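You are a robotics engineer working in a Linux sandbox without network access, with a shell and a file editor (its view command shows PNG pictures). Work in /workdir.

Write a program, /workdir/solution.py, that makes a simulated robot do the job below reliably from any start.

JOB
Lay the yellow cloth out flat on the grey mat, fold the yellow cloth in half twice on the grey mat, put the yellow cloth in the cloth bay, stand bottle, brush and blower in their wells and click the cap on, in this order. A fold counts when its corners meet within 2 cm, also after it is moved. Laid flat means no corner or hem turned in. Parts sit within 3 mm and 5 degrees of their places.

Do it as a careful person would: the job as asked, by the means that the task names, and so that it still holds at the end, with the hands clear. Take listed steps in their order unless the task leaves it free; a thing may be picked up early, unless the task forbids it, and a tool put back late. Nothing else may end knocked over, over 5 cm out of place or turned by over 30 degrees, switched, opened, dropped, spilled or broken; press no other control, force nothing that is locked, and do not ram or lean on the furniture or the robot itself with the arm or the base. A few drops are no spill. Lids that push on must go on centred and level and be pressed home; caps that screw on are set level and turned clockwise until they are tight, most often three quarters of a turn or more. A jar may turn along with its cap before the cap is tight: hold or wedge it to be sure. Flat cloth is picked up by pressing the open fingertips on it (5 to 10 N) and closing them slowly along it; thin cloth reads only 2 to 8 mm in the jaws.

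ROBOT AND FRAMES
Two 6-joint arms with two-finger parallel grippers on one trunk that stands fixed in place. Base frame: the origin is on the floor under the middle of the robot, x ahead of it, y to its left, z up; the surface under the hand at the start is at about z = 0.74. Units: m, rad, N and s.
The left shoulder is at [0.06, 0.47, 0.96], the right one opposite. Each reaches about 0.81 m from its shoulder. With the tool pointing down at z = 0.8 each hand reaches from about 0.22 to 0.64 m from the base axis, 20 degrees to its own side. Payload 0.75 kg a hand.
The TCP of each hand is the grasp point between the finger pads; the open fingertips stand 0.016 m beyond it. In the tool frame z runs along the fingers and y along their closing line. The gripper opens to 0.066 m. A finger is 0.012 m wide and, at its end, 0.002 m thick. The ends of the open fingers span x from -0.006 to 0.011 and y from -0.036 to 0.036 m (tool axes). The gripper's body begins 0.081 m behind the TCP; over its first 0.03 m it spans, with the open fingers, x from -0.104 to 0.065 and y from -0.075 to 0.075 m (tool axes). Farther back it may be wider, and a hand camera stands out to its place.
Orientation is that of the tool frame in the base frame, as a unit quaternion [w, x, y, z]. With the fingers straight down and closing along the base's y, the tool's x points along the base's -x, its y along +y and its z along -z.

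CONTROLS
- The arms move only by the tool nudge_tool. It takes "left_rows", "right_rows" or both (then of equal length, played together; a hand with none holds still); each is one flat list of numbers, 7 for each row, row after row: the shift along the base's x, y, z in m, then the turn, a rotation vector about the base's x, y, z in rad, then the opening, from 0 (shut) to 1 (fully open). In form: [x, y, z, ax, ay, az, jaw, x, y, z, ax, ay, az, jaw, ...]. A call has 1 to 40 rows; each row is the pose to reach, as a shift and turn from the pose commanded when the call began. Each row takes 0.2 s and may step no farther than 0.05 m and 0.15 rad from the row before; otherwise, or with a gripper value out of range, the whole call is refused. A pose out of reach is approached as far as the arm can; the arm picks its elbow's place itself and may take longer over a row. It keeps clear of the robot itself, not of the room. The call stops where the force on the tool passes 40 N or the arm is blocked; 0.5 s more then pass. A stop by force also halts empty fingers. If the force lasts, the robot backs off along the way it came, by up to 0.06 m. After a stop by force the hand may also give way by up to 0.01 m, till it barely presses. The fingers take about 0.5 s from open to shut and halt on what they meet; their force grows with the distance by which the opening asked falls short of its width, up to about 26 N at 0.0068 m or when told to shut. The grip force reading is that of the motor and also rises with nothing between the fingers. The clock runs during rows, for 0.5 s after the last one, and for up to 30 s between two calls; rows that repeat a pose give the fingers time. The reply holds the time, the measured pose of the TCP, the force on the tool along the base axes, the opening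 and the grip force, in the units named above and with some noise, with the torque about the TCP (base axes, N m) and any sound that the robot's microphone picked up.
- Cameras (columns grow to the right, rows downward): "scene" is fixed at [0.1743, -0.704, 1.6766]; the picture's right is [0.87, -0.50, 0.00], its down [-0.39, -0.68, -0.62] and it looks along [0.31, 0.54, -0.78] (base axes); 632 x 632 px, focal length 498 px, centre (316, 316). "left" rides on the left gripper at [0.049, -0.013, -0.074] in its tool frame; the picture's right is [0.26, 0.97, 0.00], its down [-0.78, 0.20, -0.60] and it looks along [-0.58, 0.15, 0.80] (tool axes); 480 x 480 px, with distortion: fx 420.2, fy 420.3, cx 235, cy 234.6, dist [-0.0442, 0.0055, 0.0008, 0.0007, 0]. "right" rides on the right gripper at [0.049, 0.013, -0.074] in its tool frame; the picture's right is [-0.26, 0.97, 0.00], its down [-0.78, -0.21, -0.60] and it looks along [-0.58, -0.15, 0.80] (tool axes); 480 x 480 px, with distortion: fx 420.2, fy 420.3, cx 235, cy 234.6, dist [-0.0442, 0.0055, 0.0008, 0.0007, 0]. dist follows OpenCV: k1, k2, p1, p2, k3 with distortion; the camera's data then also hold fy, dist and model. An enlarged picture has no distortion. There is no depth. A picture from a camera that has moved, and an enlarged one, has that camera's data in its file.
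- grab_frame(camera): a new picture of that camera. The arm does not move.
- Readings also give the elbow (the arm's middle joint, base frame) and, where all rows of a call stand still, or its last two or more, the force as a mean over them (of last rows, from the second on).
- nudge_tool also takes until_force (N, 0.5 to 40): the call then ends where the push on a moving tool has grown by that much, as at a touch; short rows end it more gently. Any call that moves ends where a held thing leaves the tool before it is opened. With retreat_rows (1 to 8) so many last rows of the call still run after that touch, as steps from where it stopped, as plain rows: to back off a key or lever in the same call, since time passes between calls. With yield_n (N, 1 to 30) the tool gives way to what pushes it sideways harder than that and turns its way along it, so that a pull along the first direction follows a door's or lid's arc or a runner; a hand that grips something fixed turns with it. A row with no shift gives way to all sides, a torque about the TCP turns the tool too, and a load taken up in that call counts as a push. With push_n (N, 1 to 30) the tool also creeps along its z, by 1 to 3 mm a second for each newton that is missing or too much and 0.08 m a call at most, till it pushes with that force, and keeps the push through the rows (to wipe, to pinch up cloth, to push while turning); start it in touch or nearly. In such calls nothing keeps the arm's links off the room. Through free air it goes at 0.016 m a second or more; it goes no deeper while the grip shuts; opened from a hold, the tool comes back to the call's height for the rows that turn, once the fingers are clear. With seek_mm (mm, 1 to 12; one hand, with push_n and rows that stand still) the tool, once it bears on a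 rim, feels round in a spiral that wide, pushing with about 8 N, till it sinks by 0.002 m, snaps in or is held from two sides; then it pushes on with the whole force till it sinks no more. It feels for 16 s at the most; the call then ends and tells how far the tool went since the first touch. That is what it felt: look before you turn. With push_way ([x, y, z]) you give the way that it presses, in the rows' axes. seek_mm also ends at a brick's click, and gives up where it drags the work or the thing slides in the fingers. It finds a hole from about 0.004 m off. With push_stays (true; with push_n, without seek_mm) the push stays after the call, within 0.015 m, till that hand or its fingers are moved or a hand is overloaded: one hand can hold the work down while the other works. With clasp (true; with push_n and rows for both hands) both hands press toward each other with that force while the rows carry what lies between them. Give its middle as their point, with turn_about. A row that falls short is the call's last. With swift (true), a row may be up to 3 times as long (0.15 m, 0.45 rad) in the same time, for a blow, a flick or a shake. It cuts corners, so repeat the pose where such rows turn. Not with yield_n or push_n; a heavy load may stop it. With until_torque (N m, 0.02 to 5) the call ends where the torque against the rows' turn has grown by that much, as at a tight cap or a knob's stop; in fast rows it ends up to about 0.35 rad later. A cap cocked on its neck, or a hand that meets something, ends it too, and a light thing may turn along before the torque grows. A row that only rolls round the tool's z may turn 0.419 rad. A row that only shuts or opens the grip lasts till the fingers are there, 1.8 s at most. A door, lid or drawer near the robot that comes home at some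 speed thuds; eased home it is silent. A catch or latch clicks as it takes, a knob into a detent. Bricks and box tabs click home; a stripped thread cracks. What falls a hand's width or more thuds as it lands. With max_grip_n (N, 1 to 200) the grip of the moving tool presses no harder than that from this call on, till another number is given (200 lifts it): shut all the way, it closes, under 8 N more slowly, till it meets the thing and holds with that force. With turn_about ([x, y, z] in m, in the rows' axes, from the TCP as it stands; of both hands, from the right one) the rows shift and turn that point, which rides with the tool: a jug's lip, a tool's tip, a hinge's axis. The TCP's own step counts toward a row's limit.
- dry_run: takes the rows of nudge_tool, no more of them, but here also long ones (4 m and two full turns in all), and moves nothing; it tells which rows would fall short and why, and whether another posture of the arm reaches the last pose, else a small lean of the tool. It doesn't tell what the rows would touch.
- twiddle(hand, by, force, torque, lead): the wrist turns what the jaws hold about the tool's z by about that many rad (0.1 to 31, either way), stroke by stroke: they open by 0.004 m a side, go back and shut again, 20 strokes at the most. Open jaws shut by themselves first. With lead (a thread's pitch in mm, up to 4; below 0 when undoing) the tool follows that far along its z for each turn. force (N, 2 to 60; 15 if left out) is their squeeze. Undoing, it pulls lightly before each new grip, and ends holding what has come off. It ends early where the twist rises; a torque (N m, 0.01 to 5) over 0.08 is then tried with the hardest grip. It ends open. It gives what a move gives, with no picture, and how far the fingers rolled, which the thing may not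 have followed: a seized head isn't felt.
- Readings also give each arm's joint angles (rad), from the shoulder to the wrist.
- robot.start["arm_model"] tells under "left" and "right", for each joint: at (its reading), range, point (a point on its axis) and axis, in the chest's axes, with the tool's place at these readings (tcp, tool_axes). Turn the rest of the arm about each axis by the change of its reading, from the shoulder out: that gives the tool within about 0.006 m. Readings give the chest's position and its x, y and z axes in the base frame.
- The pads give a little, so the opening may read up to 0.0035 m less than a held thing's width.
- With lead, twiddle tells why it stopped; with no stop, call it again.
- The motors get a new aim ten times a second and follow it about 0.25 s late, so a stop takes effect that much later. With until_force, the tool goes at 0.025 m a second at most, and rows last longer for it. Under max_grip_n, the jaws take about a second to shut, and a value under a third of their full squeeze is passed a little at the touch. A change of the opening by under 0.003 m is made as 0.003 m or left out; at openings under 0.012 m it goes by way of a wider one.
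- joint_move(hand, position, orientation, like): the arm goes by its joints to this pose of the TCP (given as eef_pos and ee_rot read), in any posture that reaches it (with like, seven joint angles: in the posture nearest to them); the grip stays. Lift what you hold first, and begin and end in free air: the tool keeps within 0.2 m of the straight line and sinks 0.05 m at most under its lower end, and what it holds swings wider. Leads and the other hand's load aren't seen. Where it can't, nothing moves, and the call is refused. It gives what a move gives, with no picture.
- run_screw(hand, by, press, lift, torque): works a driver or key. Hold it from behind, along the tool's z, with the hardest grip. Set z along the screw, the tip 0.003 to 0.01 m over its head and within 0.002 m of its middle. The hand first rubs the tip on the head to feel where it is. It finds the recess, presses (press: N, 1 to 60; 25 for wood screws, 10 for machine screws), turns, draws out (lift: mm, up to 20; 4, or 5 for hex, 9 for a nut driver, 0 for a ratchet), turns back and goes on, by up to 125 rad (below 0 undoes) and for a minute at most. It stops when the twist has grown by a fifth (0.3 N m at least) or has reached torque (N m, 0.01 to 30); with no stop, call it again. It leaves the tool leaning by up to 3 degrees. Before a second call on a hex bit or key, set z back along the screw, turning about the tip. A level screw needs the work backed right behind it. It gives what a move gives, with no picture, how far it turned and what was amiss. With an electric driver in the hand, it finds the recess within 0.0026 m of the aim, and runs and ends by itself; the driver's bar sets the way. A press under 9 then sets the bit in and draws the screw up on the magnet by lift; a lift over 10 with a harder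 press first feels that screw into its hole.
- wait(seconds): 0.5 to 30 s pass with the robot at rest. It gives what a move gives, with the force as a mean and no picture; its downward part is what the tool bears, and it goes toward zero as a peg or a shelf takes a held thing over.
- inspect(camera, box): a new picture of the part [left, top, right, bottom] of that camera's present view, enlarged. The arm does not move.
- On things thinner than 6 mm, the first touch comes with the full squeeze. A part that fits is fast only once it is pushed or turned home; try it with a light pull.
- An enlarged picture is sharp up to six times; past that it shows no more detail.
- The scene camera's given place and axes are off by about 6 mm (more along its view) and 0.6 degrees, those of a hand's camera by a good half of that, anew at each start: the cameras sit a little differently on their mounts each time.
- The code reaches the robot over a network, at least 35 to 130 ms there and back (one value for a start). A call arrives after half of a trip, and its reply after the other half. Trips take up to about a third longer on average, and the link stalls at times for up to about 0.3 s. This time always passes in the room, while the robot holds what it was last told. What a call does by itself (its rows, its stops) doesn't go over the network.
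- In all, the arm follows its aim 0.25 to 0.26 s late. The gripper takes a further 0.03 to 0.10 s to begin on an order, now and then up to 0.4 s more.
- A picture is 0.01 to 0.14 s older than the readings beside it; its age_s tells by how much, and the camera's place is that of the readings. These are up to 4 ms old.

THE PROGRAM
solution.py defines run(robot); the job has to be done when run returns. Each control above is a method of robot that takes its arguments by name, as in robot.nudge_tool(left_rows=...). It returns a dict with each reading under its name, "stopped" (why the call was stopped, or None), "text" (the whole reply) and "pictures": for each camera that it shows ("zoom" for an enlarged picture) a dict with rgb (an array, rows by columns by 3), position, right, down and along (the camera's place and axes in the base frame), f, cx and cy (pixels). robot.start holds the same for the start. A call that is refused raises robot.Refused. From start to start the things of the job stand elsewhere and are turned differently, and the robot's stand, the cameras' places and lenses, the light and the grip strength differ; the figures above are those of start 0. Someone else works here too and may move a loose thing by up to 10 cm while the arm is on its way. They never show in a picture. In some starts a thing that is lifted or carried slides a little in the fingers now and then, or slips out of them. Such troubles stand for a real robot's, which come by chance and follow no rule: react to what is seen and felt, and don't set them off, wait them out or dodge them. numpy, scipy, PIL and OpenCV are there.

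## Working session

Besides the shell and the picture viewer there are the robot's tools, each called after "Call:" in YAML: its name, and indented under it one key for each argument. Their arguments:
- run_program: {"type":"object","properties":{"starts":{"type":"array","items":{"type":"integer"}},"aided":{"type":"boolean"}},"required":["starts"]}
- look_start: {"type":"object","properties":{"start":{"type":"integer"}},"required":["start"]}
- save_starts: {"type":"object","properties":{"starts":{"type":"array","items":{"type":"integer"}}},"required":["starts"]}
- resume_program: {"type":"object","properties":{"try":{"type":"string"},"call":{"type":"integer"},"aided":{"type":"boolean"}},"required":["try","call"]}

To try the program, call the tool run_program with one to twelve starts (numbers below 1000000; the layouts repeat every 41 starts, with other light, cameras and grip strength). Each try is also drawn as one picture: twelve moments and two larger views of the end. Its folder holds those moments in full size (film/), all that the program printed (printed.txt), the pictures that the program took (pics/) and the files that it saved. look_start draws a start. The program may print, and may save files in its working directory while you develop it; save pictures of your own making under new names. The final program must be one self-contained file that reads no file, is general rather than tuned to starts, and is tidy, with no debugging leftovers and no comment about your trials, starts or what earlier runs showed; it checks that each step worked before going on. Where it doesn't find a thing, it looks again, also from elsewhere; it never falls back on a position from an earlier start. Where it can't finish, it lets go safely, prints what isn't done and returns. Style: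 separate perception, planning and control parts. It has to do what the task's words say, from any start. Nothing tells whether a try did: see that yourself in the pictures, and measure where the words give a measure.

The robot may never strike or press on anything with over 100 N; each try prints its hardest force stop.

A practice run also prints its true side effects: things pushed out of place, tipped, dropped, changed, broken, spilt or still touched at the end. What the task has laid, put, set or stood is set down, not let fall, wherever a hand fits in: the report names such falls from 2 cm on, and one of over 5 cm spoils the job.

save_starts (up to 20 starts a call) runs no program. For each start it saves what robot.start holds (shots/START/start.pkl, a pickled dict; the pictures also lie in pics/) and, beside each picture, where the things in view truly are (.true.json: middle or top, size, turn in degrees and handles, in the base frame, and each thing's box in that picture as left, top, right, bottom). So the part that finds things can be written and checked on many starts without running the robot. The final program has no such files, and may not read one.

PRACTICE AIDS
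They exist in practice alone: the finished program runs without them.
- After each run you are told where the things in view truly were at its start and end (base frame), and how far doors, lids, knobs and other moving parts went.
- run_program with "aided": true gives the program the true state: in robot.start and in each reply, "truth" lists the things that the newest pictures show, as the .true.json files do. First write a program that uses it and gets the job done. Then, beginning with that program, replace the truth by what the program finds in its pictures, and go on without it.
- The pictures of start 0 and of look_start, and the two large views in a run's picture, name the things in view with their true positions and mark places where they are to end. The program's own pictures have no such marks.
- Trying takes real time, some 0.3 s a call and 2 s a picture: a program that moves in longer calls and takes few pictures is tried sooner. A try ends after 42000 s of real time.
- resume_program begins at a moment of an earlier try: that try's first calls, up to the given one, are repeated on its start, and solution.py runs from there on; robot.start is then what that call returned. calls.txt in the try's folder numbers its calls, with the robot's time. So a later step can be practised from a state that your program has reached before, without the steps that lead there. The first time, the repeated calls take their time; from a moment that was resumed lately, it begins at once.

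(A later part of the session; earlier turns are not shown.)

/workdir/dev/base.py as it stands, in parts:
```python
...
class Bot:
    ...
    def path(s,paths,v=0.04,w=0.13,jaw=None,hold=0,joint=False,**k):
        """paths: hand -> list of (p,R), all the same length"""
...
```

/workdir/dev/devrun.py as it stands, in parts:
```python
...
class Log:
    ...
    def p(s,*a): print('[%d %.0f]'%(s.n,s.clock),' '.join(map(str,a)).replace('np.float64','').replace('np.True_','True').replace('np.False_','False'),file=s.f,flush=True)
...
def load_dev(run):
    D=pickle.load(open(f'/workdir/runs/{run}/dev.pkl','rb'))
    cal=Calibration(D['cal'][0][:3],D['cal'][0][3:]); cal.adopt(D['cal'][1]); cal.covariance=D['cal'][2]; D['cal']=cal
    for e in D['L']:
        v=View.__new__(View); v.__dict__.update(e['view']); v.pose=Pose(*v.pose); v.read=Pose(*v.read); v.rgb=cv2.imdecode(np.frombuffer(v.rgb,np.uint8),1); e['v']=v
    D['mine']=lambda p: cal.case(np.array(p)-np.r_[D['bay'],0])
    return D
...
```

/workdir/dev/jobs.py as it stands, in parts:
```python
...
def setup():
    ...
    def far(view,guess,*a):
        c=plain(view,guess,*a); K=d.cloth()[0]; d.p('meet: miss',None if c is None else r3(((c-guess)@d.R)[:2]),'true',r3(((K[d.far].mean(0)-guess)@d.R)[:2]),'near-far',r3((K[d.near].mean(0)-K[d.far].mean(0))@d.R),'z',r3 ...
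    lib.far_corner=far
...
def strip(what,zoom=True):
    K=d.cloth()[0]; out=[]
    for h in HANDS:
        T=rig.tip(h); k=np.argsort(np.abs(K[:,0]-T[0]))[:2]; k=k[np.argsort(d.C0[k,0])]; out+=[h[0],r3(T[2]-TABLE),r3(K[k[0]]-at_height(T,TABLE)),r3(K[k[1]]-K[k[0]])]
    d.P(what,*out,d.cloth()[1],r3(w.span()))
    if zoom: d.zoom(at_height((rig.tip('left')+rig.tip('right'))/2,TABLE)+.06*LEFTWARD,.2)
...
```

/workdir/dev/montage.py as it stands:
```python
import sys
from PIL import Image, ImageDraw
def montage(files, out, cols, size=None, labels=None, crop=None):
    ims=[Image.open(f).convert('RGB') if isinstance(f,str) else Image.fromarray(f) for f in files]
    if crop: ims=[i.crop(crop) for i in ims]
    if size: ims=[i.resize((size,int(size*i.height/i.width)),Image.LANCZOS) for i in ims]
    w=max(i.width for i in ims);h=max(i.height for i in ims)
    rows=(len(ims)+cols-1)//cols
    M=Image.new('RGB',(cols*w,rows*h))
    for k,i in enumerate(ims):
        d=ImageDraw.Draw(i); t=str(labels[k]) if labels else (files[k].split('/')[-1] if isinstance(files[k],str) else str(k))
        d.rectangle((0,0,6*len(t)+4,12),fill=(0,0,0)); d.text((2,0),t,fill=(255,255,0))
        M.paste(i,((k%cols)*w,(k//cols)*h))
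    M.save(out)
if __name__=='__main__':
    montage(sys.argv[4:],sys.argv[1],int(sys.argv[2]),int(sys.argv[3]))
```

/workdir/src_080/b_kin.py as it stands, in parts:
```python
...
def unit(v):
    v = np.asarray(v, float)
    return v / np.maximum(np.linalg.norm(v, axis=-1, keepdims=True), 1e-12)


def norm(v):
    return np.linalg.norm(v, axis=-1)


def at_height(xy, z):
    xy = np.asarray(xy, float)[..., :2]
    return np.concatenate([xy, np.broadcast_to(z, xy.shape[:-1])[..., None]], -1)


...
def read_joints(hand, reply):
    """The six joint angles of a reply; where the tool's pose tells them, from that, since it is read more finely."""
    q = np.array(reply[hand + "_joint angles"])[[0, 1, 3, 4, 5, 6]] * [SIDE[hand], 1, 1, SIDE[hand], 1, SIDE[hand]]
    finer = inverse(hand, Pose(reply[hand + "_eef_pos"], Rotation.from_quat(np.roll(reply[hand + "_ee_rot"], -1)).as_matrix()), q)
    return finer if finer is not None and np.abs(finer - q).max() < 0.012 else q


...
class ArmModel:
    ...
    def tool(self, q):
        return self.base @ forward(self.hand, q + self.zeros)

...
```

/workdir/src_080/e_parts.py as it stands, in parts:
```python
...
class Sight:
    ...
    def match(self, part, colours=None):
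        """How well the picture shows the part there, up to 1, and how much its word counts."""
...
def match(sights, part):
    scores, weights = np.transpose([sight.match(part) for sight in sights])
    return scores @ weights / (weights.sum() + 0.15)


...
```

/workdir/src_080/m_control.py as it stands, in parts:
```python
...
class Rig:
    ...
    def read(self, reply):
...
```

View /tmp/a.png

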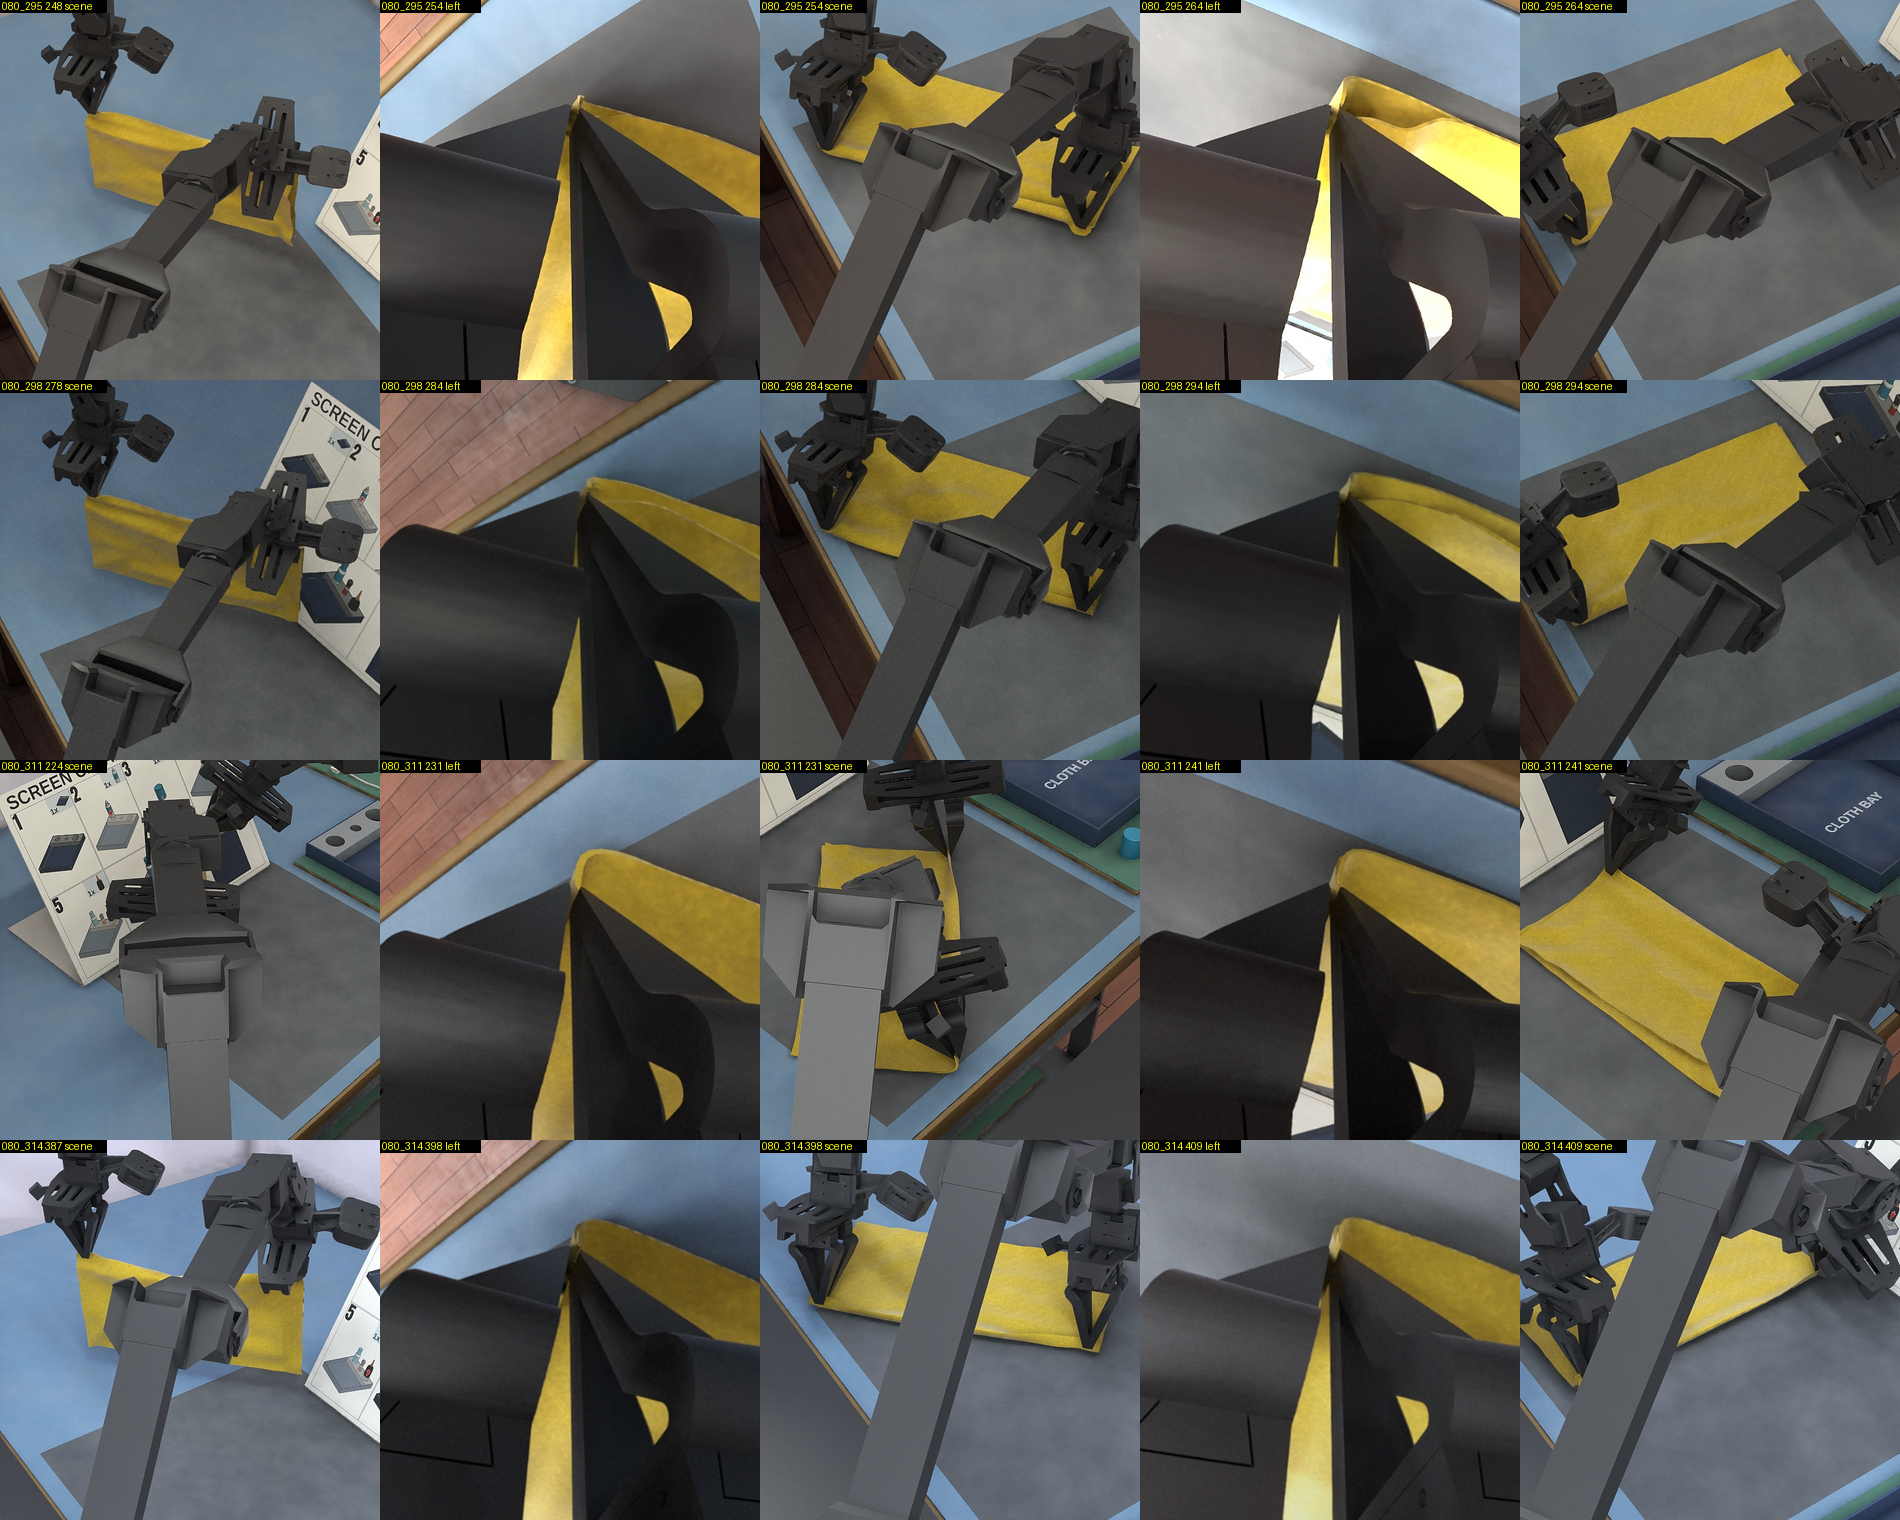

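```bash
cd /workdir/dev; sed -n 1,52p devrun.py | cut -c1-220; for r in 078_start208:221:226 080_start295:137:142 080_start314:0:0; do IFS=: read a b c <<< $r; awk -v b=$b -v c=$c '$1>=b&&$1<=c' ../runs/$a/trace.txt | cut -c1-260; done; grep -n "self.pinch(holds" ../src_0*/n_cloth.py | cut -c1-150
```

```text
"""logging harness around src"""
import sys,time,traceback; sys.path.insert(0,'/workdir/dev')
from exp import *
import lib
class Log:
    def __init__(s,robot):
        s.robot=robot; s.truth={}; s.L=[]; s.t0=time.time(); s.f=open('log.txt','w'); s.g=open('trace.txt','w'); s.clock=0; s.n=0; s.stage='start'; s.rig=None; s.events=[]; s.calls=[dict(k={},r={a:b for a,b in robot.star
        s.note(robot.start)
        for n in ('nudge_tool','wait','grab_frame','inspect','joint_move')[:4+hasattr(robot,'joint_move')]:
            def wrapf(f):
                def g(**k):
                    r=f(**k); s.n+=1; s.note(r); s.trace(k,r); return r
                return g
            setattr(robot,n,wrapf(getattr(robot,n)))
        look=Rig.look
        def look2(rig,cam,box=None):
            v=look(rig,cam,box); s.L.append(dict(v=v,stage=s.stage,n=s.n,clock=s.clock,truth=dict(s.truth))); return v
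        Rig.look=look2
    def note(s,r):
        s.clock=r.get('clock',s.clock)
        for t in r.get('truth') or []: s.truth[t['name']]=t
        if r.get('stopped'): s.p('STOP',r['stopped'])
        for k in r:
            if 'sound' in k or 'hear' in k: s.p('SOUND',k,r[k])
        if any(x in r.get('text','') for x in ('click','thud','sound','heard')): s.p('TEXT',[l for l in r['text'].split('\n') if any(x in l for x in ('click','thud','sound','heard'))],[k for k in r if not k.startswith(('
    def trace(s,k,r):
        if 'left_wrist_force' in r: s.calls.append(dict(n=s.n,k=k,r={a:b for a,b in r.items() if a.startswith(('left','right','clock','stopped'))}))
        if 'left_wrist_force' in r: print(s.n,'%.1f'%s.clock,{a:(len(b)//7 if a.endswith('rows') else b) for a,b in k.items()},*[(h[0],r3(r[h+'_eef_pos']),[round(x) for x in r[h+'_wrist_force']],r[h+'_opening']) for h in
    def p(s,*a): print('[%d %.0f]'%(s.n,s.clock),' '.join(map(str,a)).replace('np.float64','').replace('np.True_','True').replace('np.False_','False'),file=s.f,flush=True)
    def P(s,*a): s.p(*a); print('[%.0f]'%s.clock,*a)
    def mine(s,p): return s.rig.calibration.case(np.array(p)-np.r_[s.bay,0])
    def cloth(s):
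        t=s.truth['yellow cloth']; return s.mine(t['own_corners']),t['lies_open']
    def wrap(s,cls,name,after=None,before=None):
        f=getattr(cls,name)
        def g(self,*a,**k):
            if before: before(self,*a,**k)
            try: r=f(self,*a,**k)
            except Exception as e: s.p(name,'raised',repr(e)); raise
            if after: after(self,r,*a,**k)
            return r
        setattr(cls,name,g)
    def zoom(s,c,r=.3):
        v=s.scene; px=v.project(c); h=min(r*v.focal[0]/norm(c-v.pose.p),315); px=np.clip(px,h,631-h)
        return s.rig.look('scene',[px[0]-h,px[1]-h,px[0]+h,px[1]+h])
    def save(s):
        out=[]
        for e in s.L:
            d=e['v'].__dict__.copy(); d['pose']=(d['pose'].p,d['pose'].r); d['read']=(d['read'].p,d['read'].r); d['rgb']=cv2.imencode('.jpg',d['rgb'],[cv2.IMWRITE_JPEG_QUALITY,95,cv2.IMWRITE_JPEG_SAMPLING_FACTOR,cv2.IMWR
            out.append({**{k:v for k,v in e.items() if k!='v'},'view':d})
        pickle.dump(s.calls,open('calls.pkl','wb'))
        if s.rig is None or s.rig.room is None: return
221 368.2 {'left_rows': 4, 'right_rows': 4} ('l', [471, 89, 771], [-2, 2, 4], 0.036) ('r', [468, -208, 770], [2, 1, 3], 0.036) 
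222 369.3 {'left_rows': 2, 'right_rows': 2} ('l', [473, 88, 768], [-14, 14, 2], 0.036) ('r', [466, -206, 767], [-1, 0, 5], 0.036) 
223 370.3 {'left_rows': 2, 'right_rows': 2} ('l', [469, 90, 763], [16, -16, -6], 0.036) ('r', [468, -209, 767], [7, 6, -5], 0.036) 
224 371.1 {'left_rows': 1, 'right_rows': 1} ('l', [473, 86, 764], [3, -2, 3], 0.036) ('r', [469, -207, 761], [-4, -2, 3], 0.036) 
225 372.3 {'left_rows': 3, 'right_rows': 3, 'push_n': 6.0, 'push_way': [0, 0, -1]} ('l', [474, 85, 758], [-4, 4, 5], 0.036) ('r', [470, -206, 757], [-6, -3, 10], 0.0362) 
226 374.9 {'left_rows': 6, 'right_rows': 6} ('l', [473, 84, 758], [-4, 2, 7], 0.0023) ('r', [472, -204, 757], [-8, -6, 9], 0.0023) 
137 228.9 {'left_rows': 4, 'right_rows': 4} ('l', [468, 46, 771], [-12, 13, 3], 0.0367) ('r', [463, -252, 772], [1, 1, 4], 0.0359) 
138 229.9 {'left_rows': 2, 'right_rows': 2} ('l', [465, 42, 770], [1, -2, 3], 0.0367) ('r', [464, -252, 769], [-10, -6, 3], 0.0359) 
139 230.8 {'left_rows': 2} ('l', [465, 46, 766], [15, -15, -6], 0.0367) ('r', [465, -252, 769], [-8, -4, 3], 0.0359) 
140 231.9 {'left_rows': 2, 'right_rows': 2} ('l', [468, 42, 763], [-6, 4, 3], 0.0367) ('r', [462, -251, 759], [2, 1, 3], 0.0359) 
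141 233.2 {'left_rows': 3, 'right_rows': 3, 'push_n': 6.0, 'push_way': [0, 0, -1]} ('l', [469, 42, 759], [-12, 12, 7], 0.0369) ('r', [463, -251, 758], [-8, -4, 15], 0.0361) 
142 240.3 {'left_rows': 6, 'right_rows': 6} ('l', [470, 41, 759], [-8, 9, 7], 0.0023) ('r', [465, -250, 758], [1, 1, 14], 0.0025) 
../src_048/n_cloth.py:102:        self.pinch(holds, {hand: 0.7 for hand in holds})
../src_048/n_cloth.py:347:        self.pinch(holds, {hand: 0.55 for hand in HANDS})
../src_049/n_cloth.py:103:        self.pinch(holds, {hand: 0.7 for hand in holds})
../src_049/n_cloth.py:339:        self.pinch(holds, {hand: 0.55 for hand in HANDS})
../src_051/n_cloth.py:105:        self.pinch(holds, {hand: tip.opening / JAW_SPAN for hand, tip in tips.items()})
../src_051/n_cloth.py:335:        self.pinch(holds, {hand: 0.55 for hand in HANDS})
../src_052/n_cloth.py:121:        self.pinch(holds, {hand: tip.opening / JAW_SPAN for hand, tip in tips.items()})
../src_052/n_cloth.py:358:        self.pinch(holds, {hand: 0.55 for hand in HANDS})
../src_053/n_cloth.py:121:        self.pinch(holds, {hand: tip.opening / JAW_SPAN for hand, tip in tips.items()})
../src_053/n_cloth.py:356:        self.pinch(holds, {hand: 0.55 for hand in HANDS})
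../src_062/n_cloth.py:121:        self.pinch(holds, {hand: tip.opening / JAW_SPAN for hand, tip in tips.items()})
../src_062/n_cloth.py:358:        self.pinch(holds, {hand: 0.55 for hand in HANDS})
../src_067/n_cloth.py:121:        self.pinch(holds, {hand: tip.opening / JAW_SPAN for hand, tip in tips.items()})
../src_067/n_cloth.py:359:        self.pinch(holds, {hand: 0.55 for hand in HANDS})
../src_073/n_cloth.py:137:        self.pinch(holds, {hand: tip.opening / JAW_SPAN for hand, tip in tips.items()})
../src_073/n_cloth.py:418:        self.pinch(holds, {hand: 0.55 for hand in HANDS})
../src_077/n_cloth.py:137:        self.pinch(holds, {hand: tip.opening / JAW_SPAN for hand, tip in tips.items()})
../src_077/n_cloth.py:418:        self.pinch(holds, {hand: 0.55 for hand in HANDS})
../src_078/n_cloth.py:137:        self.pinch(holds, {hand: tip.opening / JAW_SPAN for hand, tip in tips.items()})
../src_078/n_cloth.py:418:        self.pinch(holds, {hand: 0.55 for hand in HANDS})
../src_079/n_cloth.py:138:        self.pinch(holds, {hand: tip.opening / JAW_SPAN for hand, tip in tips.items()})
../src_079/n_cloth.py:425:        self.pinch(holds, {hand: 0.55 for hand in HANDS})
../src_080/n_cloth.py:138:        self.pinch(holds, {hand: tip.opening / JAW_SPAN for hand, tip in tips.items()})
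../src_080/n_cloth.py:425:        self.pinch(holds, {hand: 0.55 for hand in HANDS})
```

```bash
cd /workdir/dev; cat > pinchdur.py <<'E'
import sys,re,glob,ast,pickle,numpy as np
for run in sorted(sum([glob.glob(f'/workdir/runs/{n}_start*') for n in sys.argv[1:]],[])):
    try: L=open(run+'/log.txt').read().split('\n'); calls=pickle.load(open(run+'/calls.pkl','rb'))
    except: continue
    for i,l in enumerate(L):
        if 'FLAT after' not in l: continue
        blk=L[i:i+8]
        pd=[x for x in blk if 'pinched' in x]; hg=[x for x in blk if ' hang ' in x]
        if not(pd and hg): continue
        def parse(x):
            a=x[x.index('{'):x.index('}')+1]; b=x[x.index('}')+1:].strip()
            return ast.literal_eval(a),(ast.literal_eval(b) if b else None)
        Q,(C,_)=parse(pd[0]); H,(K,_)=parse(hg[0]); C=np.array(C,float); K=np.array(K,float)
        n=int(re.match(r'\[(\d+)',pd[0])[1]); j=[k for k,c in enumerate(calls) if c.get('n')==n][0]
        out=run.split('/')[-1].replace('start','')+' dur %.1f %.1f'%(calls[j-1]['r']['clock']-calls[j-2]['r']['clock'],calls[j]['r']['clock']-calls[j-1]['r']['clock'])
        for h,hand in zip('lr',('left','right')):
            T=np.array(Q[h][2],float); k=np.argsort(np.abs(C[:,1]-T[1]))[:2]; k=k[np.argsort(C[k,0])]
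            d0=np.linalg.norm(C[k]-T,axis=1); d1=np.linalg.norm(K[k]-np.array(H[h][2]),axis=1)
            a,b,c=(calls[j-m]['r'] for m in (2,1,0))
            out+=' | %s fz %3.0f %3.0f %3.0f dz %+.1f %+.1f grip %2.0f op %.1f pinched %d %d hang %d %d (%+d)'%(h,a[hand+'_wrist_force'][2],b[hand+'_wrist_force'][2],c[hand+'_wrist_force'][2],1e3*(b[hand+'_eef_pos'][2]-a[hand+'_eef_pos'][2]),1e3*(c[hand+'_eef_pos'][2]-b[hand+'_eef_pos'][2]),c[hand+'_grasp_force'],Q[h][3]*1e3,*d0,*d1,d1[1]-d1[0])
        print(out)
E
python pinchdur.py 078 079 080
```

```text
078_208 dur 1.2 2.6 | l fz   3   5   7 dz -5.7 -0.3 grip 23 op 2.3 pinched 145 98 hang 147 134 (-13) | r fz   3  10   9 dz -4.0 -0.1 grip 21 op 2.3 pinched 144 141 hang 134 132 (-2)
078_212 dur 1.2 2.0 | l fz   4  11  12 dz -1.8 +0.5 grip 21 op 2.4 pinched 147 139 hang 146 143 (-2) | r fz   3  10  10 dz -3.4 -0.1 grip 27 op 2.2 pinched 137 142 hang 132 129 (-2)
078_214 dur 1.2 6.8 | l fz   4  10  10 dz -0.6 +0.2 grip 25 op 2.2 pinched 145 141 hang 146 145 (-1) | r fz   6  11  12 dz -0.4 -0.4 grip  4 op 7.5 pinched 135 148 hang 141 140 (+0)
078_215 dur 1.7 7.2 | l fz   4   9   8 dz +0.0 -0.2 grip 11 op 2.6 pinched 144 142 hang 145 144 (+0) | r fz   4  17  17 dz -1.0 +0.0 grip 33 op 2.2 pinched 141 139 hang 136 130 (-5)
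078_219 dur 1.2 2.2 | l fz   5   9   8 dz -0.3 +0.0 grip 17 op 2.2 pinched 145 142 hang 147 145 (-1) | r fz   5  15  13 dz -2.1 -0.2 grip 24 op 2.2 pinched 135 141 hang 140 128 (-11)
078_222 dur 1.2 7.2 | l fz   5   9   8 dz -0.7 -0.1 grip 10 op 2.7 pinched 144 140 hang 142 144 (+1) | r fz   4  15  12 dz -0.6 -0.1 grip 14 op 2.3 pinched 133 142 hang 136 138 (+2)
078_229 dur 1.6 6.8 | l fz   3   8   8 dz -3.3 -0.1 grip 33 op 1.7 pinched 133 132 hang 144 143 (+0) | r fz   4  13  15 dz -1.6 -0.1 grip 13 op 2.7 pinched 142 143 hang 142 133 (-8)
078_231 dur 1.1 2.6 | l fz   4  10   9 dz +0.0 +0.3 grip 33 op 2.2 pinched 143 122 hang 147 133 (-13) | r fz   4  14  10 dz -0.7 -0.1 grip 24 op 2.2 pinched 142 142 hang 138 132 (-6)
078_242 dur 1.1 2.2 | l fz   7  11   8 dz -0.2 +0.1 grip 24 op 2.0 pinched 145 141 hang 148 145 (-2) | r fz   4  14  17 dz -0.4 -0.4 grip 22 op 2.3 pinched 141 144 hang 138 134 (-3)
079_214 dur 1.3 6.8 | l fz   7  10   9 dz -0.2 +0.2 grip 18 op 2.4 pinched 146 140 hang 149 146 (-2) | r fz   5  13  13 dz -0.6 +0.0 grip 21 op 2.2 pinched 138 145 hang 136 132 (-4)
079_217 dur 1.8 7.3 | l fz   3  10   9 dz -1.2 +0.1 grip 22 op 2.4 pinched 145 141 hang 147 145 (-1) | r fz   4  12  11 dz -0.7 -0.2 grip 22 op 2.4 pinched 142 141 hang 140 133 (-7)
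079_222 dur 1.2 7.0 | l fz   6   9   8 dz -0.2 -0.2 grip 29 op 2.3 pinched 143 129 hang 143 134 (-8) | r fz   4  16  14 dz -1.8 -0.4 grip  5 op 7.6 pinched 138 145 hang 132 137 (+4)
079_226 dur 1.2 2.5 | l fz   4   6   5 dz -5.6 -0.3 grip 28 op 1.9 pinched 145 143 hang 148 143 (-4) | r fz   4  12  11 dz -1.0 -0.3 grip 25 op 2.2 pinched 141 142 hang 137 131 (-6)
079_239 dur 1.2 7.1 | l fz  11  10   8 dz +0.0 -0.1 grip  3 op 8.7 pinched 146 137 hang 134 140 (+5) | r fz   5  11  12 dz -3.1 -0.1 grip 18 op 2.3 pinched 120 143 hang 136 131 (-5)
079_242 dur 1.2 7.1 | l fz   5  10  10 dz -0.3 -0.1 grip 28 op 2.2 pinched 144 143 hang 149 147 (-1) | r fz   4  16  17 dz -1.9 -0.3 grip  5 op 7.0 pinched 139 144 hang 143 132 (-10)
079_246 dur 1.2 7.0 | l fz   6   8   8 dz -0.2 -0.2 grip 14 op 2.3 pinched 144 137 hang 147 141 (-6) | r fz   5  10  12 dz -0.4 -0.1 grip  2 op 8.6 pinched 142 144 hang 139 134 (-5)
079_252 dur 1.3 2.0 | l fz   6   8   8 dz -0.1 -0.4 grip 22 op 2.3 pinched 143 140 hang 144 143 (-1) | r fz   4  12   9 dz -0.7 +0.0 grip 17 op 2.0 pinched 111 146 hang 127 148 (+21)
079_259 dur 1.7 2.4 | l fz   5   9   9 dz -0.4 +0.2 grip 25 op 2.3 pinched 144 141 hang 148 145 (-2) | r fz   4  15  11 dz -1.6 -0.2 grip 23 op 2.3 pinched 128 142 hang 128 133 (+4)
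079_269 dur 1.1 6.8 | l fz   5   9  10 dz -0.3 +0.0 grip 26 op 2.3 pinched 143 135 hang 145 140 (-5) | r fz   5  12  10 dz -0.7 +0.0 grip 11 op 2.5 pinched 127 146 hang 133 136 (+3)
079_274 dur 1.1 2.4 | l fz   4  12  11 dz -2.1 +0.0 grip 20 op 2.3 pinched 139 140 hang 143 145 (+1) | r fz   4  15  11 dz -1.9 -0.2 grip 22 op 2.3 pinched 144 139 hang 131 133 (+1)
079_284 dur 1.1 7.2 | l fz   7  11   9 dz -0.3 +0.2 grip  3 op 8.4 pinched 147 136 hang 145 141 (-4) | r fz   6  12  14 dz -0.4 -0.1 grip 16 op 2.5 pinched 134 140 hang 130 130 (+0)
080_295 dur 1.3 7.1 | l fz   3   7   7 dz -4.5 +0.3 grip 12 op 2.3 pinched 135 134 hang 147 134 (-12) | r fz   3  15  14 dz -1.2 -0.3 grip 15 op 2.5 pinched 128 142 hang 132 144 (+11)
080_298 dur 1.2 2.6 | l fz   4  11  13 dz -0.3 +0.0 grip 19 op 2.2 pinched 137 133 hang 147 135 (-12) | r fz   6  10  10 dz -0.3 +0.1 grip 21 op 2.2 pinched 145 144 hang 145 140 (-5)
080_301 dur 1.2 7.1 | l fz   4  10   9 dz -0.3 +0.2 grip 14 op 2.4 pinched 140 140 hang 141 144 (+3) | r fz   4  15  14 dz -1.3 -0.3 grip  2 op 7.8 pinched 137 141 hang 130 143 (+13)
080_305 dur 1.2 7.3 | l fz   4  10   9 dz -0.4 -0.2 grip 14 op 2.4 pinched 130 143 hang 136 145 (+9) | r fz   5  13  14 dz -0.4 -0.5 grip  2 op 8.8 pinched 141 148 hang 148 142 (-6)
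080_311 dur 1.8 2.2 | l fz   4  10  10 dz -1.7 +0.0 grip 22 op 2.2 pinched 153 132 hang 158 134 (-23) | r fz   4  11  11 dz -0.6 -0.3 grip 22 op 2.2 pinched 141 142 hang 145 139 (-5)
080_314 dur 1.7 6.8 | l fz   8   9  10 dz -0.1 +0.0 grip 15 op 2.5 pinched 145 143 hang 147 147 (+0) | r fz   6  18  16 dz -0.3 -0.3 grip 12 op 2.5 pinched 143 142 hang 148 141 (-6)
080_320 dur 1.6 12.0 | l fz   5  11  12 dz -0.2 -0.2 grip 23 op 2.3 pinched 145 142 hang 147 146 (-1) | r fz   2  14  13 dz -1.3 -0.2 grip  9 op 2.6 pinched 141 142 hang 145 138 (-7)
080_322 dur 1.6 6.9 | l fz   6  12  11 dz -0.3 -0.1 grip  3 op 7.6 pinched 149 132 hang 147 136 (-10) | r fz   5  12  11 dz -0.8 -0.2 grip 12 op 2.5 pinched 143 142 hang 146 140 (-5)
080_323 dur 1.2 2.0 | l fz   3  11  10 dz -1.5 +0.0 grip 20 op 2.0 pinched 138 136 hang 147 136 (-10) | r fz   3  11  10 dz -0.6 -0.2 grip 23 op 2.2 pinched 144 143 hang 146 139 (-7)
080_327 dur 1.7 7.2 | l fz   4  10   9 dz -4.6 -0.3 grip 19 op 2.6 pinched 144 141 hang 146 144 (-2) | r fz   4  14  14 dz -1.8 -0.3 grip 13 op 2.6 pinched 138 144 hang 140 140 (+0)
```

```bash
cd /workdir/dev; cat > closings.py <<'E'
import sys,glob,pickle,numpy as np,collections
G=collections.defaultdict(list)
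for run in sorted(sum([glob.glob(f'/workdir/runs/{n}_start*') for n in sys.argv[1:]],[])):
    try: calls=pickle.load(open(run+'/calls.pkl','rb'))
    except: continue
    for a,b,c in zip(calls,calls[1:],calls[2:]):
        hs=[h for h in ('left','right') if h+'_rows' in b['k']]
        for h in hs:
            R=np.array(b['k'][h+'_rows']).reshape(-1,7)
            if R[-1,6]<.01 and a['r'][h+'_opening']>.015 and np.abs(R[:,:3]).max()<.03:
                key=(len(hs),len(R),int((R[:,6]>.01).sum()),'wiggle' if 0<np.abs(R[:,:3]).max()<2e-4 else 'still' if np.abs(R[:,:3]).max()==0 else 'move',tuple(k for k in b['k'] if 'rows' not in k))
                G[key].append((b['r']['clock']-a['r']['clock'],b['r'][h+'_opening']*1e3,b['r'][h+'_grasp_force'],c['r'][h+'_opening']*1e3,c['r'][h+'_grasp_force'],R[0,6]*66))
for k,v in sorted(G.items(),key=lambda kv:-len(kv[1])):
    v=np.array(v); print(k,len(v)); 
    for lo,hi in ((0,2.8),(2.8,4.5),(4.5,6),(6,8),(8,99)):
        w=v[(v[:,0]>=lo)&(v[:,0]<hi)]
        if len(w): print('    dur %.1f-%.1f n %d  op q'%(w[:,0].min(),w[:,0].max(),len(w)),np.percentile(w[:,1],[10,50,90]).round(1),'force q',np.percentile(w[:,2],[10,25,50,90]).round(0),'next force',np.percentile(w[:,4],[10,50,90]).round(0),'low&open',int(((w[:,2]<7)&(w[:,1]>4)).sum()))
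E
python closings.py 078 079 080
```

```text
(1, 1, 0, 'move', ()) 488
    dur 0.7-1.5 n 488  op q [17.5 23.3 32.9] force q [ 5. 12. 13. 14.] next force [ 5. 12. 14.] low&open 108
(2, 6, 3, 'wiggle', ()) 278
    dur 0.9-2.6 n 48  op q [ 2.1  2.3 23.3] force q [ 0.  0. 21. 24.] next force [ 7. 23. 33.] low&open 18
    dur 2.8-2.8 n 2  op q [0.3 1.6 2.9] force q [16. 18. 19. 22.] next force [ 3. 12. 21.] low&open 0
    dur 6.4-7.8 n 194  op q [2.2 2.9 4.3] force q [ 4.  5.  8. 26.] next force [ 4.  9. 32.] low&open 14
    dur 8.0-16.6 n 34  op q [2.4 2.9 4.1] force q [ 5.  6.  8. 33.] next force [ 5.  9. 33.] low&open 0
(1, 2, 0, 'move', ()) 252
    dur 0.9-1.7 n 252  op q [17.5 29.9 31.9] force q [ 5. 12. 13. 14.] next force [ 0. 12. 14.] low&open 46
(1, 6, 3, 'wiggle', ()) 152
    dur 1.2-2.8 n 38  op q [ 1.5  2.  11.1] force q [ 1. 20. 24. 33.] next force [ 6. 24. 33.] low&open 7
    dur 2.8-4.4 n 12  op q [1.1 2.  3.9] force q [23. 24. 26. 33.] next force [23. 26. 33.] low&open 0
    dur 4.6-4.6 n 1  op q [1.8 1.8 1.8] force q [23. 23. 23. 23.] next force [23. 23. 23.] low&open 0
    dur 6.6-7.8 n 89  op q [2.  3.1 7. ] force q [ 4.  5.  7. 15.] next force [ 4. 10. 33.] low&open 20
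    dur 8.0-12.2 n 12  op q [0.3 3.  4.4] force q [4. 5. 6. 8.] next force [0. 5. 8.] low&open 2
(1, 1, 0, 'still', ('max_grip_n',)) 123
    dur 1.3-2.6 n 123  op q [17.5 30.  34.8] force q [ 5. 12. 13. 14.] next force [ 5. 13. 15.] low&open 24
(1, 6, 3, 'move', ()) 62
    dur 1.7-2.5 n 62  op q [2.3 3.1 6.5] force q [ 4.  7. 22. 33.] next force [ 4. 21. 33.] low&open 15
(1, 9, 6, 'move', ()) 34
    dur 1.3-2.6 n 34  op q [2.  2.4 3.7] force q [ 5.  8. 13. 33.] next force [ 5. 14. 33.] low&open 2
(2, 6, 0, 'wiggle', ()) 11
    dur 2.0-2.6 n 6  op q [1.2 1.8 2.8] force q [33. 33. 33. 33.] next force [33. 33. 33.] low&open 0
    dur 6.6-6.6 n 5  op q [0.4 2.4 3.4] force q [ 5.  5. 12. 33.] next force [ 5. 12. 33.] low&open 0
(1, 4, 0, 'move', ()) 5
    dur 1.3-1.4 n 5  op q [ 0.   0.  10.7] force q [14. 17. 20. 26.] next force [14. 19. 26.] low&open 0
(1, 6, 0, 'wiggle', ()) 3
    dur 2.3-2.3 n 1  op q [1.8 1.8 1.8] force q [20. 20. 20. 20.] next force [20. 20. 20.] low&open 0
    dur 6.6-6.7 n 2  op q [2.4 3.4 4.3] force q [3. 3. 4. 5.] next force [3. 4. 4.] low&open 1
(1, 5, 0, 'move', ()) 1
    dur 1.6-1.6 n 1  op q [0. 0. 0.] force q [23. 23. 23. 23.] next force [23. 23. 23.] low&open 0
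(1, 3, 0, 'move', ()) 1
    dur 1.4-1.4 n 1  op q [17.7 17.7 17.7] force q [12. 12. 12. 12.] next force [13. 13. 13.] low&open 0
```

```bash
cd /workdir/dev; cat > pinchoff.py <<'E'
import sys,re,glob,ast,pickle,numpy as np; sys.path.insert(0,'/workdir/dev')
from lib import *
from devrun import load_dev
rows=[]
for run in sorted(sum([glob.glob(f'/workdir/runs/{n}_start*') for n in sys.argv[1:]],[])):
    try: L=open(run+'/log.txt').read().split('\n'); calls=pickle.load(open(run+'/calls.pkl','rb'))
    except: continue
    for i,l in enumerate(L):
        if 'FLAT after' not in l: continue
        blk=L[i:i+8]
        pd=[x for x in blk if 'pinched' in x]; hg=[x for x in blk if ' hang ' in x]
        if not(pd and hg): continue
        def parse(x):
            a=x[x.index('{'):x.index('}')+1]; b=x[x.index('}')+1:].strip()
            return ast.literal_eval(a),(ast.literal_eval(b) if b else None)
        Q,(C,_)=parse(pd[0]); H,(K,_)=parse(hg[0]); C=np.array(C,float); K=np.array(K,float)
        n=int(re.match(r'\[(\d+)',pd[0])[1]); j=[k for k,c in enumerate(calls) if c.get('n')==n][0]
        D=load_dev(run.split('/')[-1]); cal=D['cal']; C0=1e3*[e for e in D['events'] if e['kind']=='outline' and e['n']<n][-1]['C']
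        for h,hand in zip('lr',('left','right')):
            T=np.array(Q[h][2],float); k=np.argsort(np.abs(C[:,1]-T[1]))[:2]; k=k[np.argsort(C[k,0])]
            d0=np.linalg.norm(C[k]-T,axis=1); d1=np.linalg.norm(K[k]-np.array(H[h][2]),axis=1)
            P=[cal.arm[hand].tool(read_joints(hand,calls[j-m]['r'])) for m in (1,0)]; way=unit(at_height(C0[k[1]]-C0[k[0]],0)); mid=C0[k].mean(0)
            off=[(1e3*p(TIP)-mid)@way for p in P]; inn=(1e3*P[0](TIP)-mid)@np.cross(UP,way)*SIDE[hand]
            rows.append((h,off[0],off[1],inn,np.degrees(P[0].r[2,1]*np.sign(P[0].r[0,1])),norm(C0[k[1]]-C0[k[0]]),Q[h][3]*1e3,*((C[k]-C0[k])@way),*d1,d1[1]-d1[0],run.split('/')[-1].replace('start','')))
for r in sorted(rows): print('%s off %+.1f %+.1f in %2.0f roll %+.1f len %.0f op %.1f moved %+.0f %+.0f hang %d %d (%+d) %s'%r)
E
python pinchoff.py 078 079 080
```

```text
l off -2.8 -0.4 in  8 roll +0.5 len 301 op 2.4 moved +21 -8 hang 136 145 (+9) 080_305
l off +1.9 +3.2 in 14 roll +0.3 len 306 op 2.4 moved +18 -9 hang 141 144 (+3) 080_301
l off +2.7 +3.0 in 16 roll +0.7 len 309 op 2.3 moved +20 -12 hang 143 145 (+1) 079_274
l off +3.4 +4.7 in 17 roll +0.2 len 311 op 2.6 moved +18 -10 hang 146 144 (-2) 080_327
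l off +3.5 +3.8 in 12 roll -0.0 len 314 op 2.2 moved +18 -10 hang 149 147 (-1) 079_242
l off +4.6 +5.1 in 13 roll +0.1 len 310 op 2.0 moved +16 -9 hang 148 145 (-2) 078_242
l off +4.7 +4.1 in 16 roll +0.3 len 315 op 2.3 moved +18 -11 hang 147 146 (-1) 080_320
l off +4.7 +5.0 in 14 roll +0.2 len 316 op 2.5 moved +19 -11 hang 147 147 (+0) 080_314
l off +5.0 +5.6 in 10 roll +0.3 len 310 op 8.4 moved +14 -13 hang 145 141 (-4) 079_284
l off +5.1 +5.4 in 12 roll +0.6 len 313 op 2.0 moved +24 -16 hang 147 136 (-10) 080_323
l off +5.2 +6.2 in 13 roll +0.2 len 311 op 8.7 moved +16 -12 hang 134 140 (+5) 079_239
l off +5.5 +5.9 in 12 roll +0.3 len 312 op 2.2 moved +27 -18 hang 147 135 (-12) 080_298
l off +5.8 +7.1 in 11 roll +0.2 len 312 op 2.7 moved +20 -9 hang 142 144 (+1) 078_222
l off +5.9 +6.4 in 15 roll +0.5 len 311 op 2.2 moved +18 -8 hang 147 145 (-1) 078_219
l off +6.0 +5.1 in 14 roll +0.9 len 311 op 2.3 moved +16 -55 hang 147 134 (-13) 078_208
l off +6.2 +5.6 in 11 roll +0.2 len 316 op 2.4 moved +18 -12 hang 149 146 (-2) 079_214
l off +6.2 +6.7 in 13 roll +0.4 len 312 op 2.3 moved +20 -9 hang 148 145 (-2) 079_259
l off +6.3 +6.7 in 10 roll +0.4 len 313 op 2.3 moved +20 -10 hang 144 143 (-1) 079_252
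l off +6.3 +7.1 in 13 roll +0.1 len 315 op 2.2 moved +20 -9 hang 146 145 (-1) 078_214
l off +6.4 +7.0 in 13 roll +0.4 len 312 op 2.4 moved +18 -8 hang 147 145 (-1) 079_217
l off +7.2 +7.5 in 13 roll +0.6 len 311 op 2.3 moved +20 -11 hang 147 141 (-6) 079_246
l off +7.2 +7.2 in  9 roll +0.4 len 309 op 2.3 moved +19 -12 hang 145 140 (-5) 079_269
l off +7.2 +8.6 in 15 roll +0.5 len 313 op 2.3 moved +30 -15 hang 147 134 (-12) 080_295
l off +7.3 +8.5 in 15 roll +1.0 len 316 op 2.6 moved +24 -7 hang 145 144 (+0) 078_215
l off +7.5 +8.1 in 12 roll +0.1 len 313 op 2.4 moved +19 -9 hang 146 143 (-2) 078_212
l off +7.7 +10.1 in 10 roll +0.5 len 312 op 1.7 moved +34 -14 hang 144 143 (+0) 078_229
l off +8.0 +8.4 in 16 roll +0.9 len 311 op 1.9 moved +20 -5 hang 148 143 (-4) 079_226
l off +8.6 +9.6 in 12 roll +0.2 len 302 op 2.3 moved +18 -12 hang 143 134 (-8) 079_222
l off +8.8 +9.2 in 16 roll +0.6 len 313 op 2.2 moved +13 -16 hang 158 134 (-23) 080_311
l off +9.3 +11.7 in 12 roll +0.3 len 312 op 2.2 moved +27 -23 hang 147 133 (-13) 078_231
l off +10.2 +10.6 in  6 roll +0.4 len 307 op 7.6 moved +16 -12 hang 147 136 (-10) 080_322
r off -6.9 -4.7 in 13 roll +0.3 len 315 op 2.5 moved +27 -18 hang 133 136 (+3) 079_269
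r off -6.7 -6.6 in  4 roll +0.8 len 301 op 2.3 moved +16 -15 hang 128 133 (+4) 079_259
r off -5.2 -3.1 in 15 roll +0.5 len 309 op 2.2 moved +14 -13 hang 136 132 (-4) 079_214
r off -5.1 -3.2 in 13 roll +0.3 len 313 op 2.5 moved +26 -17 hang 132 144 (+11) 080_295
r off -4.9 -5.1 in 14 roll +0.7 len 309 op 2.2 moved +13 -18 hang 132 129 (-2) 078_212
r off -4.4 -3.0 in 13 roll +1.0 len 314 op 7.6 moved +17 -15 hang 132 137 (+4) 079_222
r off -4.4 -4.0 in 10 roll +0.7 len 304 op 2.5 moved +14 -16 hang 130 130 (+0) 079_284
r off -4.2 -2.0 in 14 roll +0.2 len 314 op 2.3 moved +35 -17 hang 136 131 (-5) 079_239
r off -4.2 -2.3 in 13 roll +0.5 len 310 op 2.3 moved +20 -16 hang 136 138 (+2) 078_222
r off -4.0 -3.5 in 10 roll +0.9 len 311 op 2.6 moved +15 -15 hang 140 140 (+0) 080_327
r off -3.8 -1.8 in 12 roll +0.1 len 312 op 7.5 moved +20 -10 hang 141 140 (+0) 078_214
r off -3.5 -1.9 in 11 roll +0.4 len 307 op 2.2 moved +16 -15 hang 140 128 (-11) 078_219
r off -3.2 -2.4 in 13 roll +0.2 len 317 op 2.2 moved +11 -17 hang 145 140 (-5) 080_298
r off -2.8 -1.6 in 13 roll +0.8 len 316 op 8.8 moved +16 -12 hang 148 142 (-6) 080_305
r off -2.4 -1.3 in 10 roll +0.4 len 309 op 2.2 moved +13 -17 hang 136 130 (-5) 078_215
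r off -2.4 -2.2 in 13 roll +0.7 len 312 op 2.7 moved +12 -15 hang 142 133 (-8) 078_229
r off -2.1 -0.8 in 12 roll +0.7 len 315 op 7.0 moved +18 -15 hang 143 132 (-10) 079_242
r off -2.1 -2.0 in 13 roll +0.9 len 314 op 2.3 moved +14 -16 hang 138 134 (-3) 078_242
r off -2.0 -0.8 in 13 roll +0.3 len 312 op 8.6 moved +13 -13 hang 139 134 (-5) 079_246
r off -1.7 -0.7 in 13 roll +0.5 len 313 op 2.2 moved +14 -15 hang 138 132 (-6) 078_231
r off -1.3 +0.0 in 13 roll +0.4 len 315 op 2.2 moved +14 -15 hang 146 139 (-7) 080_323
r off -1.0 +0.1 in 12 roll +0.5 len 317 op 2.0 moved +50 -13 hang 127 148 (+21) 079_252
r off -0.9 -1.1 in 14 roll +0.9 len 304 op 7.8 moved +15 -13 hang 130 143 (+13) 080_301
r off -0.6 +0.5 in 14 roll +0.6 len 313 op 2.2 moved +17 -14 hang 145 139 (-5) 080_311
r off -0.2 +1.8 in 10 roll +0.3 len 314 op 2.6 moved +18 -13 hang 145 138 (-7) 080_320
r off -0.0 +0.3 in 16 roll +0.5 len 314 op 2.5 moved +14 -15 hang 146 140 (-5) 080_322
r off +0.3 +1.4 in 15 roll +0.4 len 314 op 2.2 moved +18 -14 hang 137 131 (-6) 079_226
r off +1.1 +3.1 in 14 roll +0.5 len 313 op 2.3 moved +16 -12 hang 134 132 (-2) 078_208
r off +1.3 +1.6 in 14 roll +0.9 len 312 op 2.3 moved +14 -16 hang 131 133 (+1) 079_274
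r off +1.6 +3.3 in 10 roll +0.8 len 311 op 2.4 moved +17 -12 hang 140 133 (-7) 079_217
r off +4.1 +5.2 in 13 roll +1.2 len 315 op 2.5 moved +20 -11 hang 148 141 (-6) 080_314
```

```bash
cd /workdir/runs; for r in 078_* 079_* 080_*; do [ -f $r/log.txt ] || continue; f1=$(grep -m1 "F1 far/near" $r/log.txt | sed 's/.*far\/near//; s/, /,/g; s/ [0-9]*$//'); [ -z "$f1" ] && continue; cl=$(grep -m1 "clamped: depth" $r/log.txt | awk '{print $5,$NF}'); f2=$(grep -m1 "F2 max" $r/log.txt | sed 's/.*F2 max//; s/, /,/g; s/near-far//; s/ [0-9]*$//'); b=$(grep -m1 "BAY max" $r/log.txt | sed 's/.*BAY max \([0-9]*\).*excess \([0-9]*\).*/bay \1 e\2/'); echo "${r/start/}$f1 | $cl |$f2 $b"; done | sed 's/sheet //g; s/excess /e/g'
```

```text
078_208 [-8,1,7] [-10,-13,3] [314,157,321,155] 7 e10 | 19 0.0031 | 20  [-5,-1,5] [156,159,153,156] 12 e17 bay 16 e7
078_212 [1,4,1] [2,3,13] [319,165,322,148] 6 e12 | 14 0.0024 | 24  [2,-5,14] [158,169,167,153] 7 e16 bay 15 e8
078_214 [-9,22,-4] [-6,13,5] [326,164,312,147] 9 e14 | 14 0.0022 | 36  [-7,19,2] [168,181,147,155] 17 e28 bay 29 e17
078_215 [1,0,2] [-1,10,0] [317,163,319,150] 6 e10 | 14 0.0024 | 20  [0,15,4] [162,181,160,157] 17 e28 bay 15 e18
078_219 [-3,5,13] [-4,4,7] [316,155,326,151] 12 e17 | 14 0.0026 | 20  [-4,10,5] [159,167,156,147] 13 e18 bay 10 e6
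078_222 [0,6,2] [2,14,11] [317,155,321,153] 10 e14 | 14 0.003 | 23  [5,-3,16] [154,158,162,153] 10 e14 bay 24 e8
078_229 [8,-1,6] [6,25,3] [320,161,321,143] 11 e15 | 14 0.0024 | 
078_231 [-5,4,3] [-8,-12,6] [318,166,318,147] 8 e13 | 14 0.0024 | 26  [-1,10,1] [158,177,163,153] 14 e24 bay 30 e18
078_242 [2,5,2] [2,15,7] [317,166,314,149] 6 e13 | 14 0.0023 | 16  [-2,1,5] [159,178,164,146] 8 e25 bay 11 e6
079_214 [1,6,1] [3,2,2] [315,153,320,150] 7 e10 | 14 0.0024 | 18  [-1,1,16] [161,170,165,150] 9 e17 bay 19 e5
079_217 [7,2,3] [6,18,5] [317,165,327,148] 7 e15 | 14 0.0021 | 21  [-1,-6,3] [160,169,159,154] 8 e16 bay 13 e9
079_222 [3,11,-6] [12,12,15] [313,153,323,159] 9 e13 | 26 0.0027 | 31  [-18,0,6] [152,162,162,151] 12 e17 bay 28 e13
079_226 [1,5,2] [-2,3,9] [314,166,320,144] 6 e13 | 14 0.0026 | 17  [-1,1,10] [161,163,149,155] 14 e20 bay 17 e7
079_239 [9,24,5] [7,32,-6] [322,161,317,162] 4 e10 | 26 0.0023 | 
079_242 [3,1,3] [0,13,2] [318,167,318,145] 6 e14 | 14 0.0023 | 18  [-2,-1,5] [160,173,164,152] 7 e20 bay 9 e6
079_246 [0,22,1] [2,12,0] [320,165,322,146] 7 e12 | 14 0.0027 | 27  [6,7,13] [158,179,161,154] 17 e26 bay 20 e13
079_252 [-6,23,2] [-1,14,4] [318,166,318,149] 5 e13 | 14 0.0027 | 38  [-2,18,8] [160,186,160,160] 15 e33 bay 35 e18
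079_259 [18,18,10] [5,14,10] [313,162,331,148] 8 e19 | 14 0.0021 | 26  [6,0,11] [161,170,167,155] 11 e17 bay 21 e10
079_269 [-5,11,-1] [5,30,0] [305,136,341,125] 11 e29 |  | 
079_274 [1,-2,13] [0,17,5] [312,160,321,147] 6 e9 | 14 0.0026 | 21  [-3,9,7] [160,182,165,154] 21 e29 bay 15 e11
079_284 [4,18,9] [1,12,5] [313,170,328,142] 9 e17 | 14 0.0025 | 46  [9,27,7] [164,187,162,155] 24 e34 bay 39 e29
080_295 [-6,10,4] [-9,-12,5] [311,161,325,151] 7 e13 | 14 0.0027 | 21  [-3,8,2] [174,175,143,153] 16 e22 bay 17 e12
080_298 [-3,7,0] [-4,-6,0] [318,165,319,149] 6 e12 | 14 0.0032 | 21  [-7,11,10] [166,186,158,145] 15 e33 bay 16 e6
080_301 [-15,31,2] [-12,14,0] [320,166,327,153] 12 e17 | 15 0.003 | 43  [-9,17,11] [159,176,159,168] 15 e23 
080_305 [-4,3,7] [-13,4,2] [320,166,320,147] 7 e13 | 14 0.0027 | 
080_311 [-10,0,2] [-10,-25,5] [319,157,319,156] 7 e10 | 21 0.0032 | 29  [3,-2,7] [158,170,153,154] 11 e17 bay 39 e24
080_314 [-3,1,3] [-2,6,5] [317,164,320,148] 6 e11 | 14 0.0027 | 11  [-2,5,4] [158,176,164,153] 12 e23 bay 9 e7
080_320 [-5,1,0] [-5,3,3] [317,156,324,153] 7 e12 | 14 0.003 | 17  [0,9,9] [154,177,164,152] 10 e24 bay 11 e7
080_322 [-3,2,1] [11,-4,20] [314,158,315,148] 6 e8 | 14 0.0025 | 27  [0,-2,17] [158,184,162,152] 12 e31 
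080_323 [-7,0,2] [-4,-13,2] [318,162,322,152] 4 e10 | 14 0.0026 | 15  [1,5,9] [180,176,147,155] 11 e25 bay 21 e22
080_327 [2,24,0] [-1,26,0] [314,150,319,153] 4 e7 | 14 0.0035 | 40  [6,-4,17] [146,163,173,156] 13 e18 bay 49 e10
```

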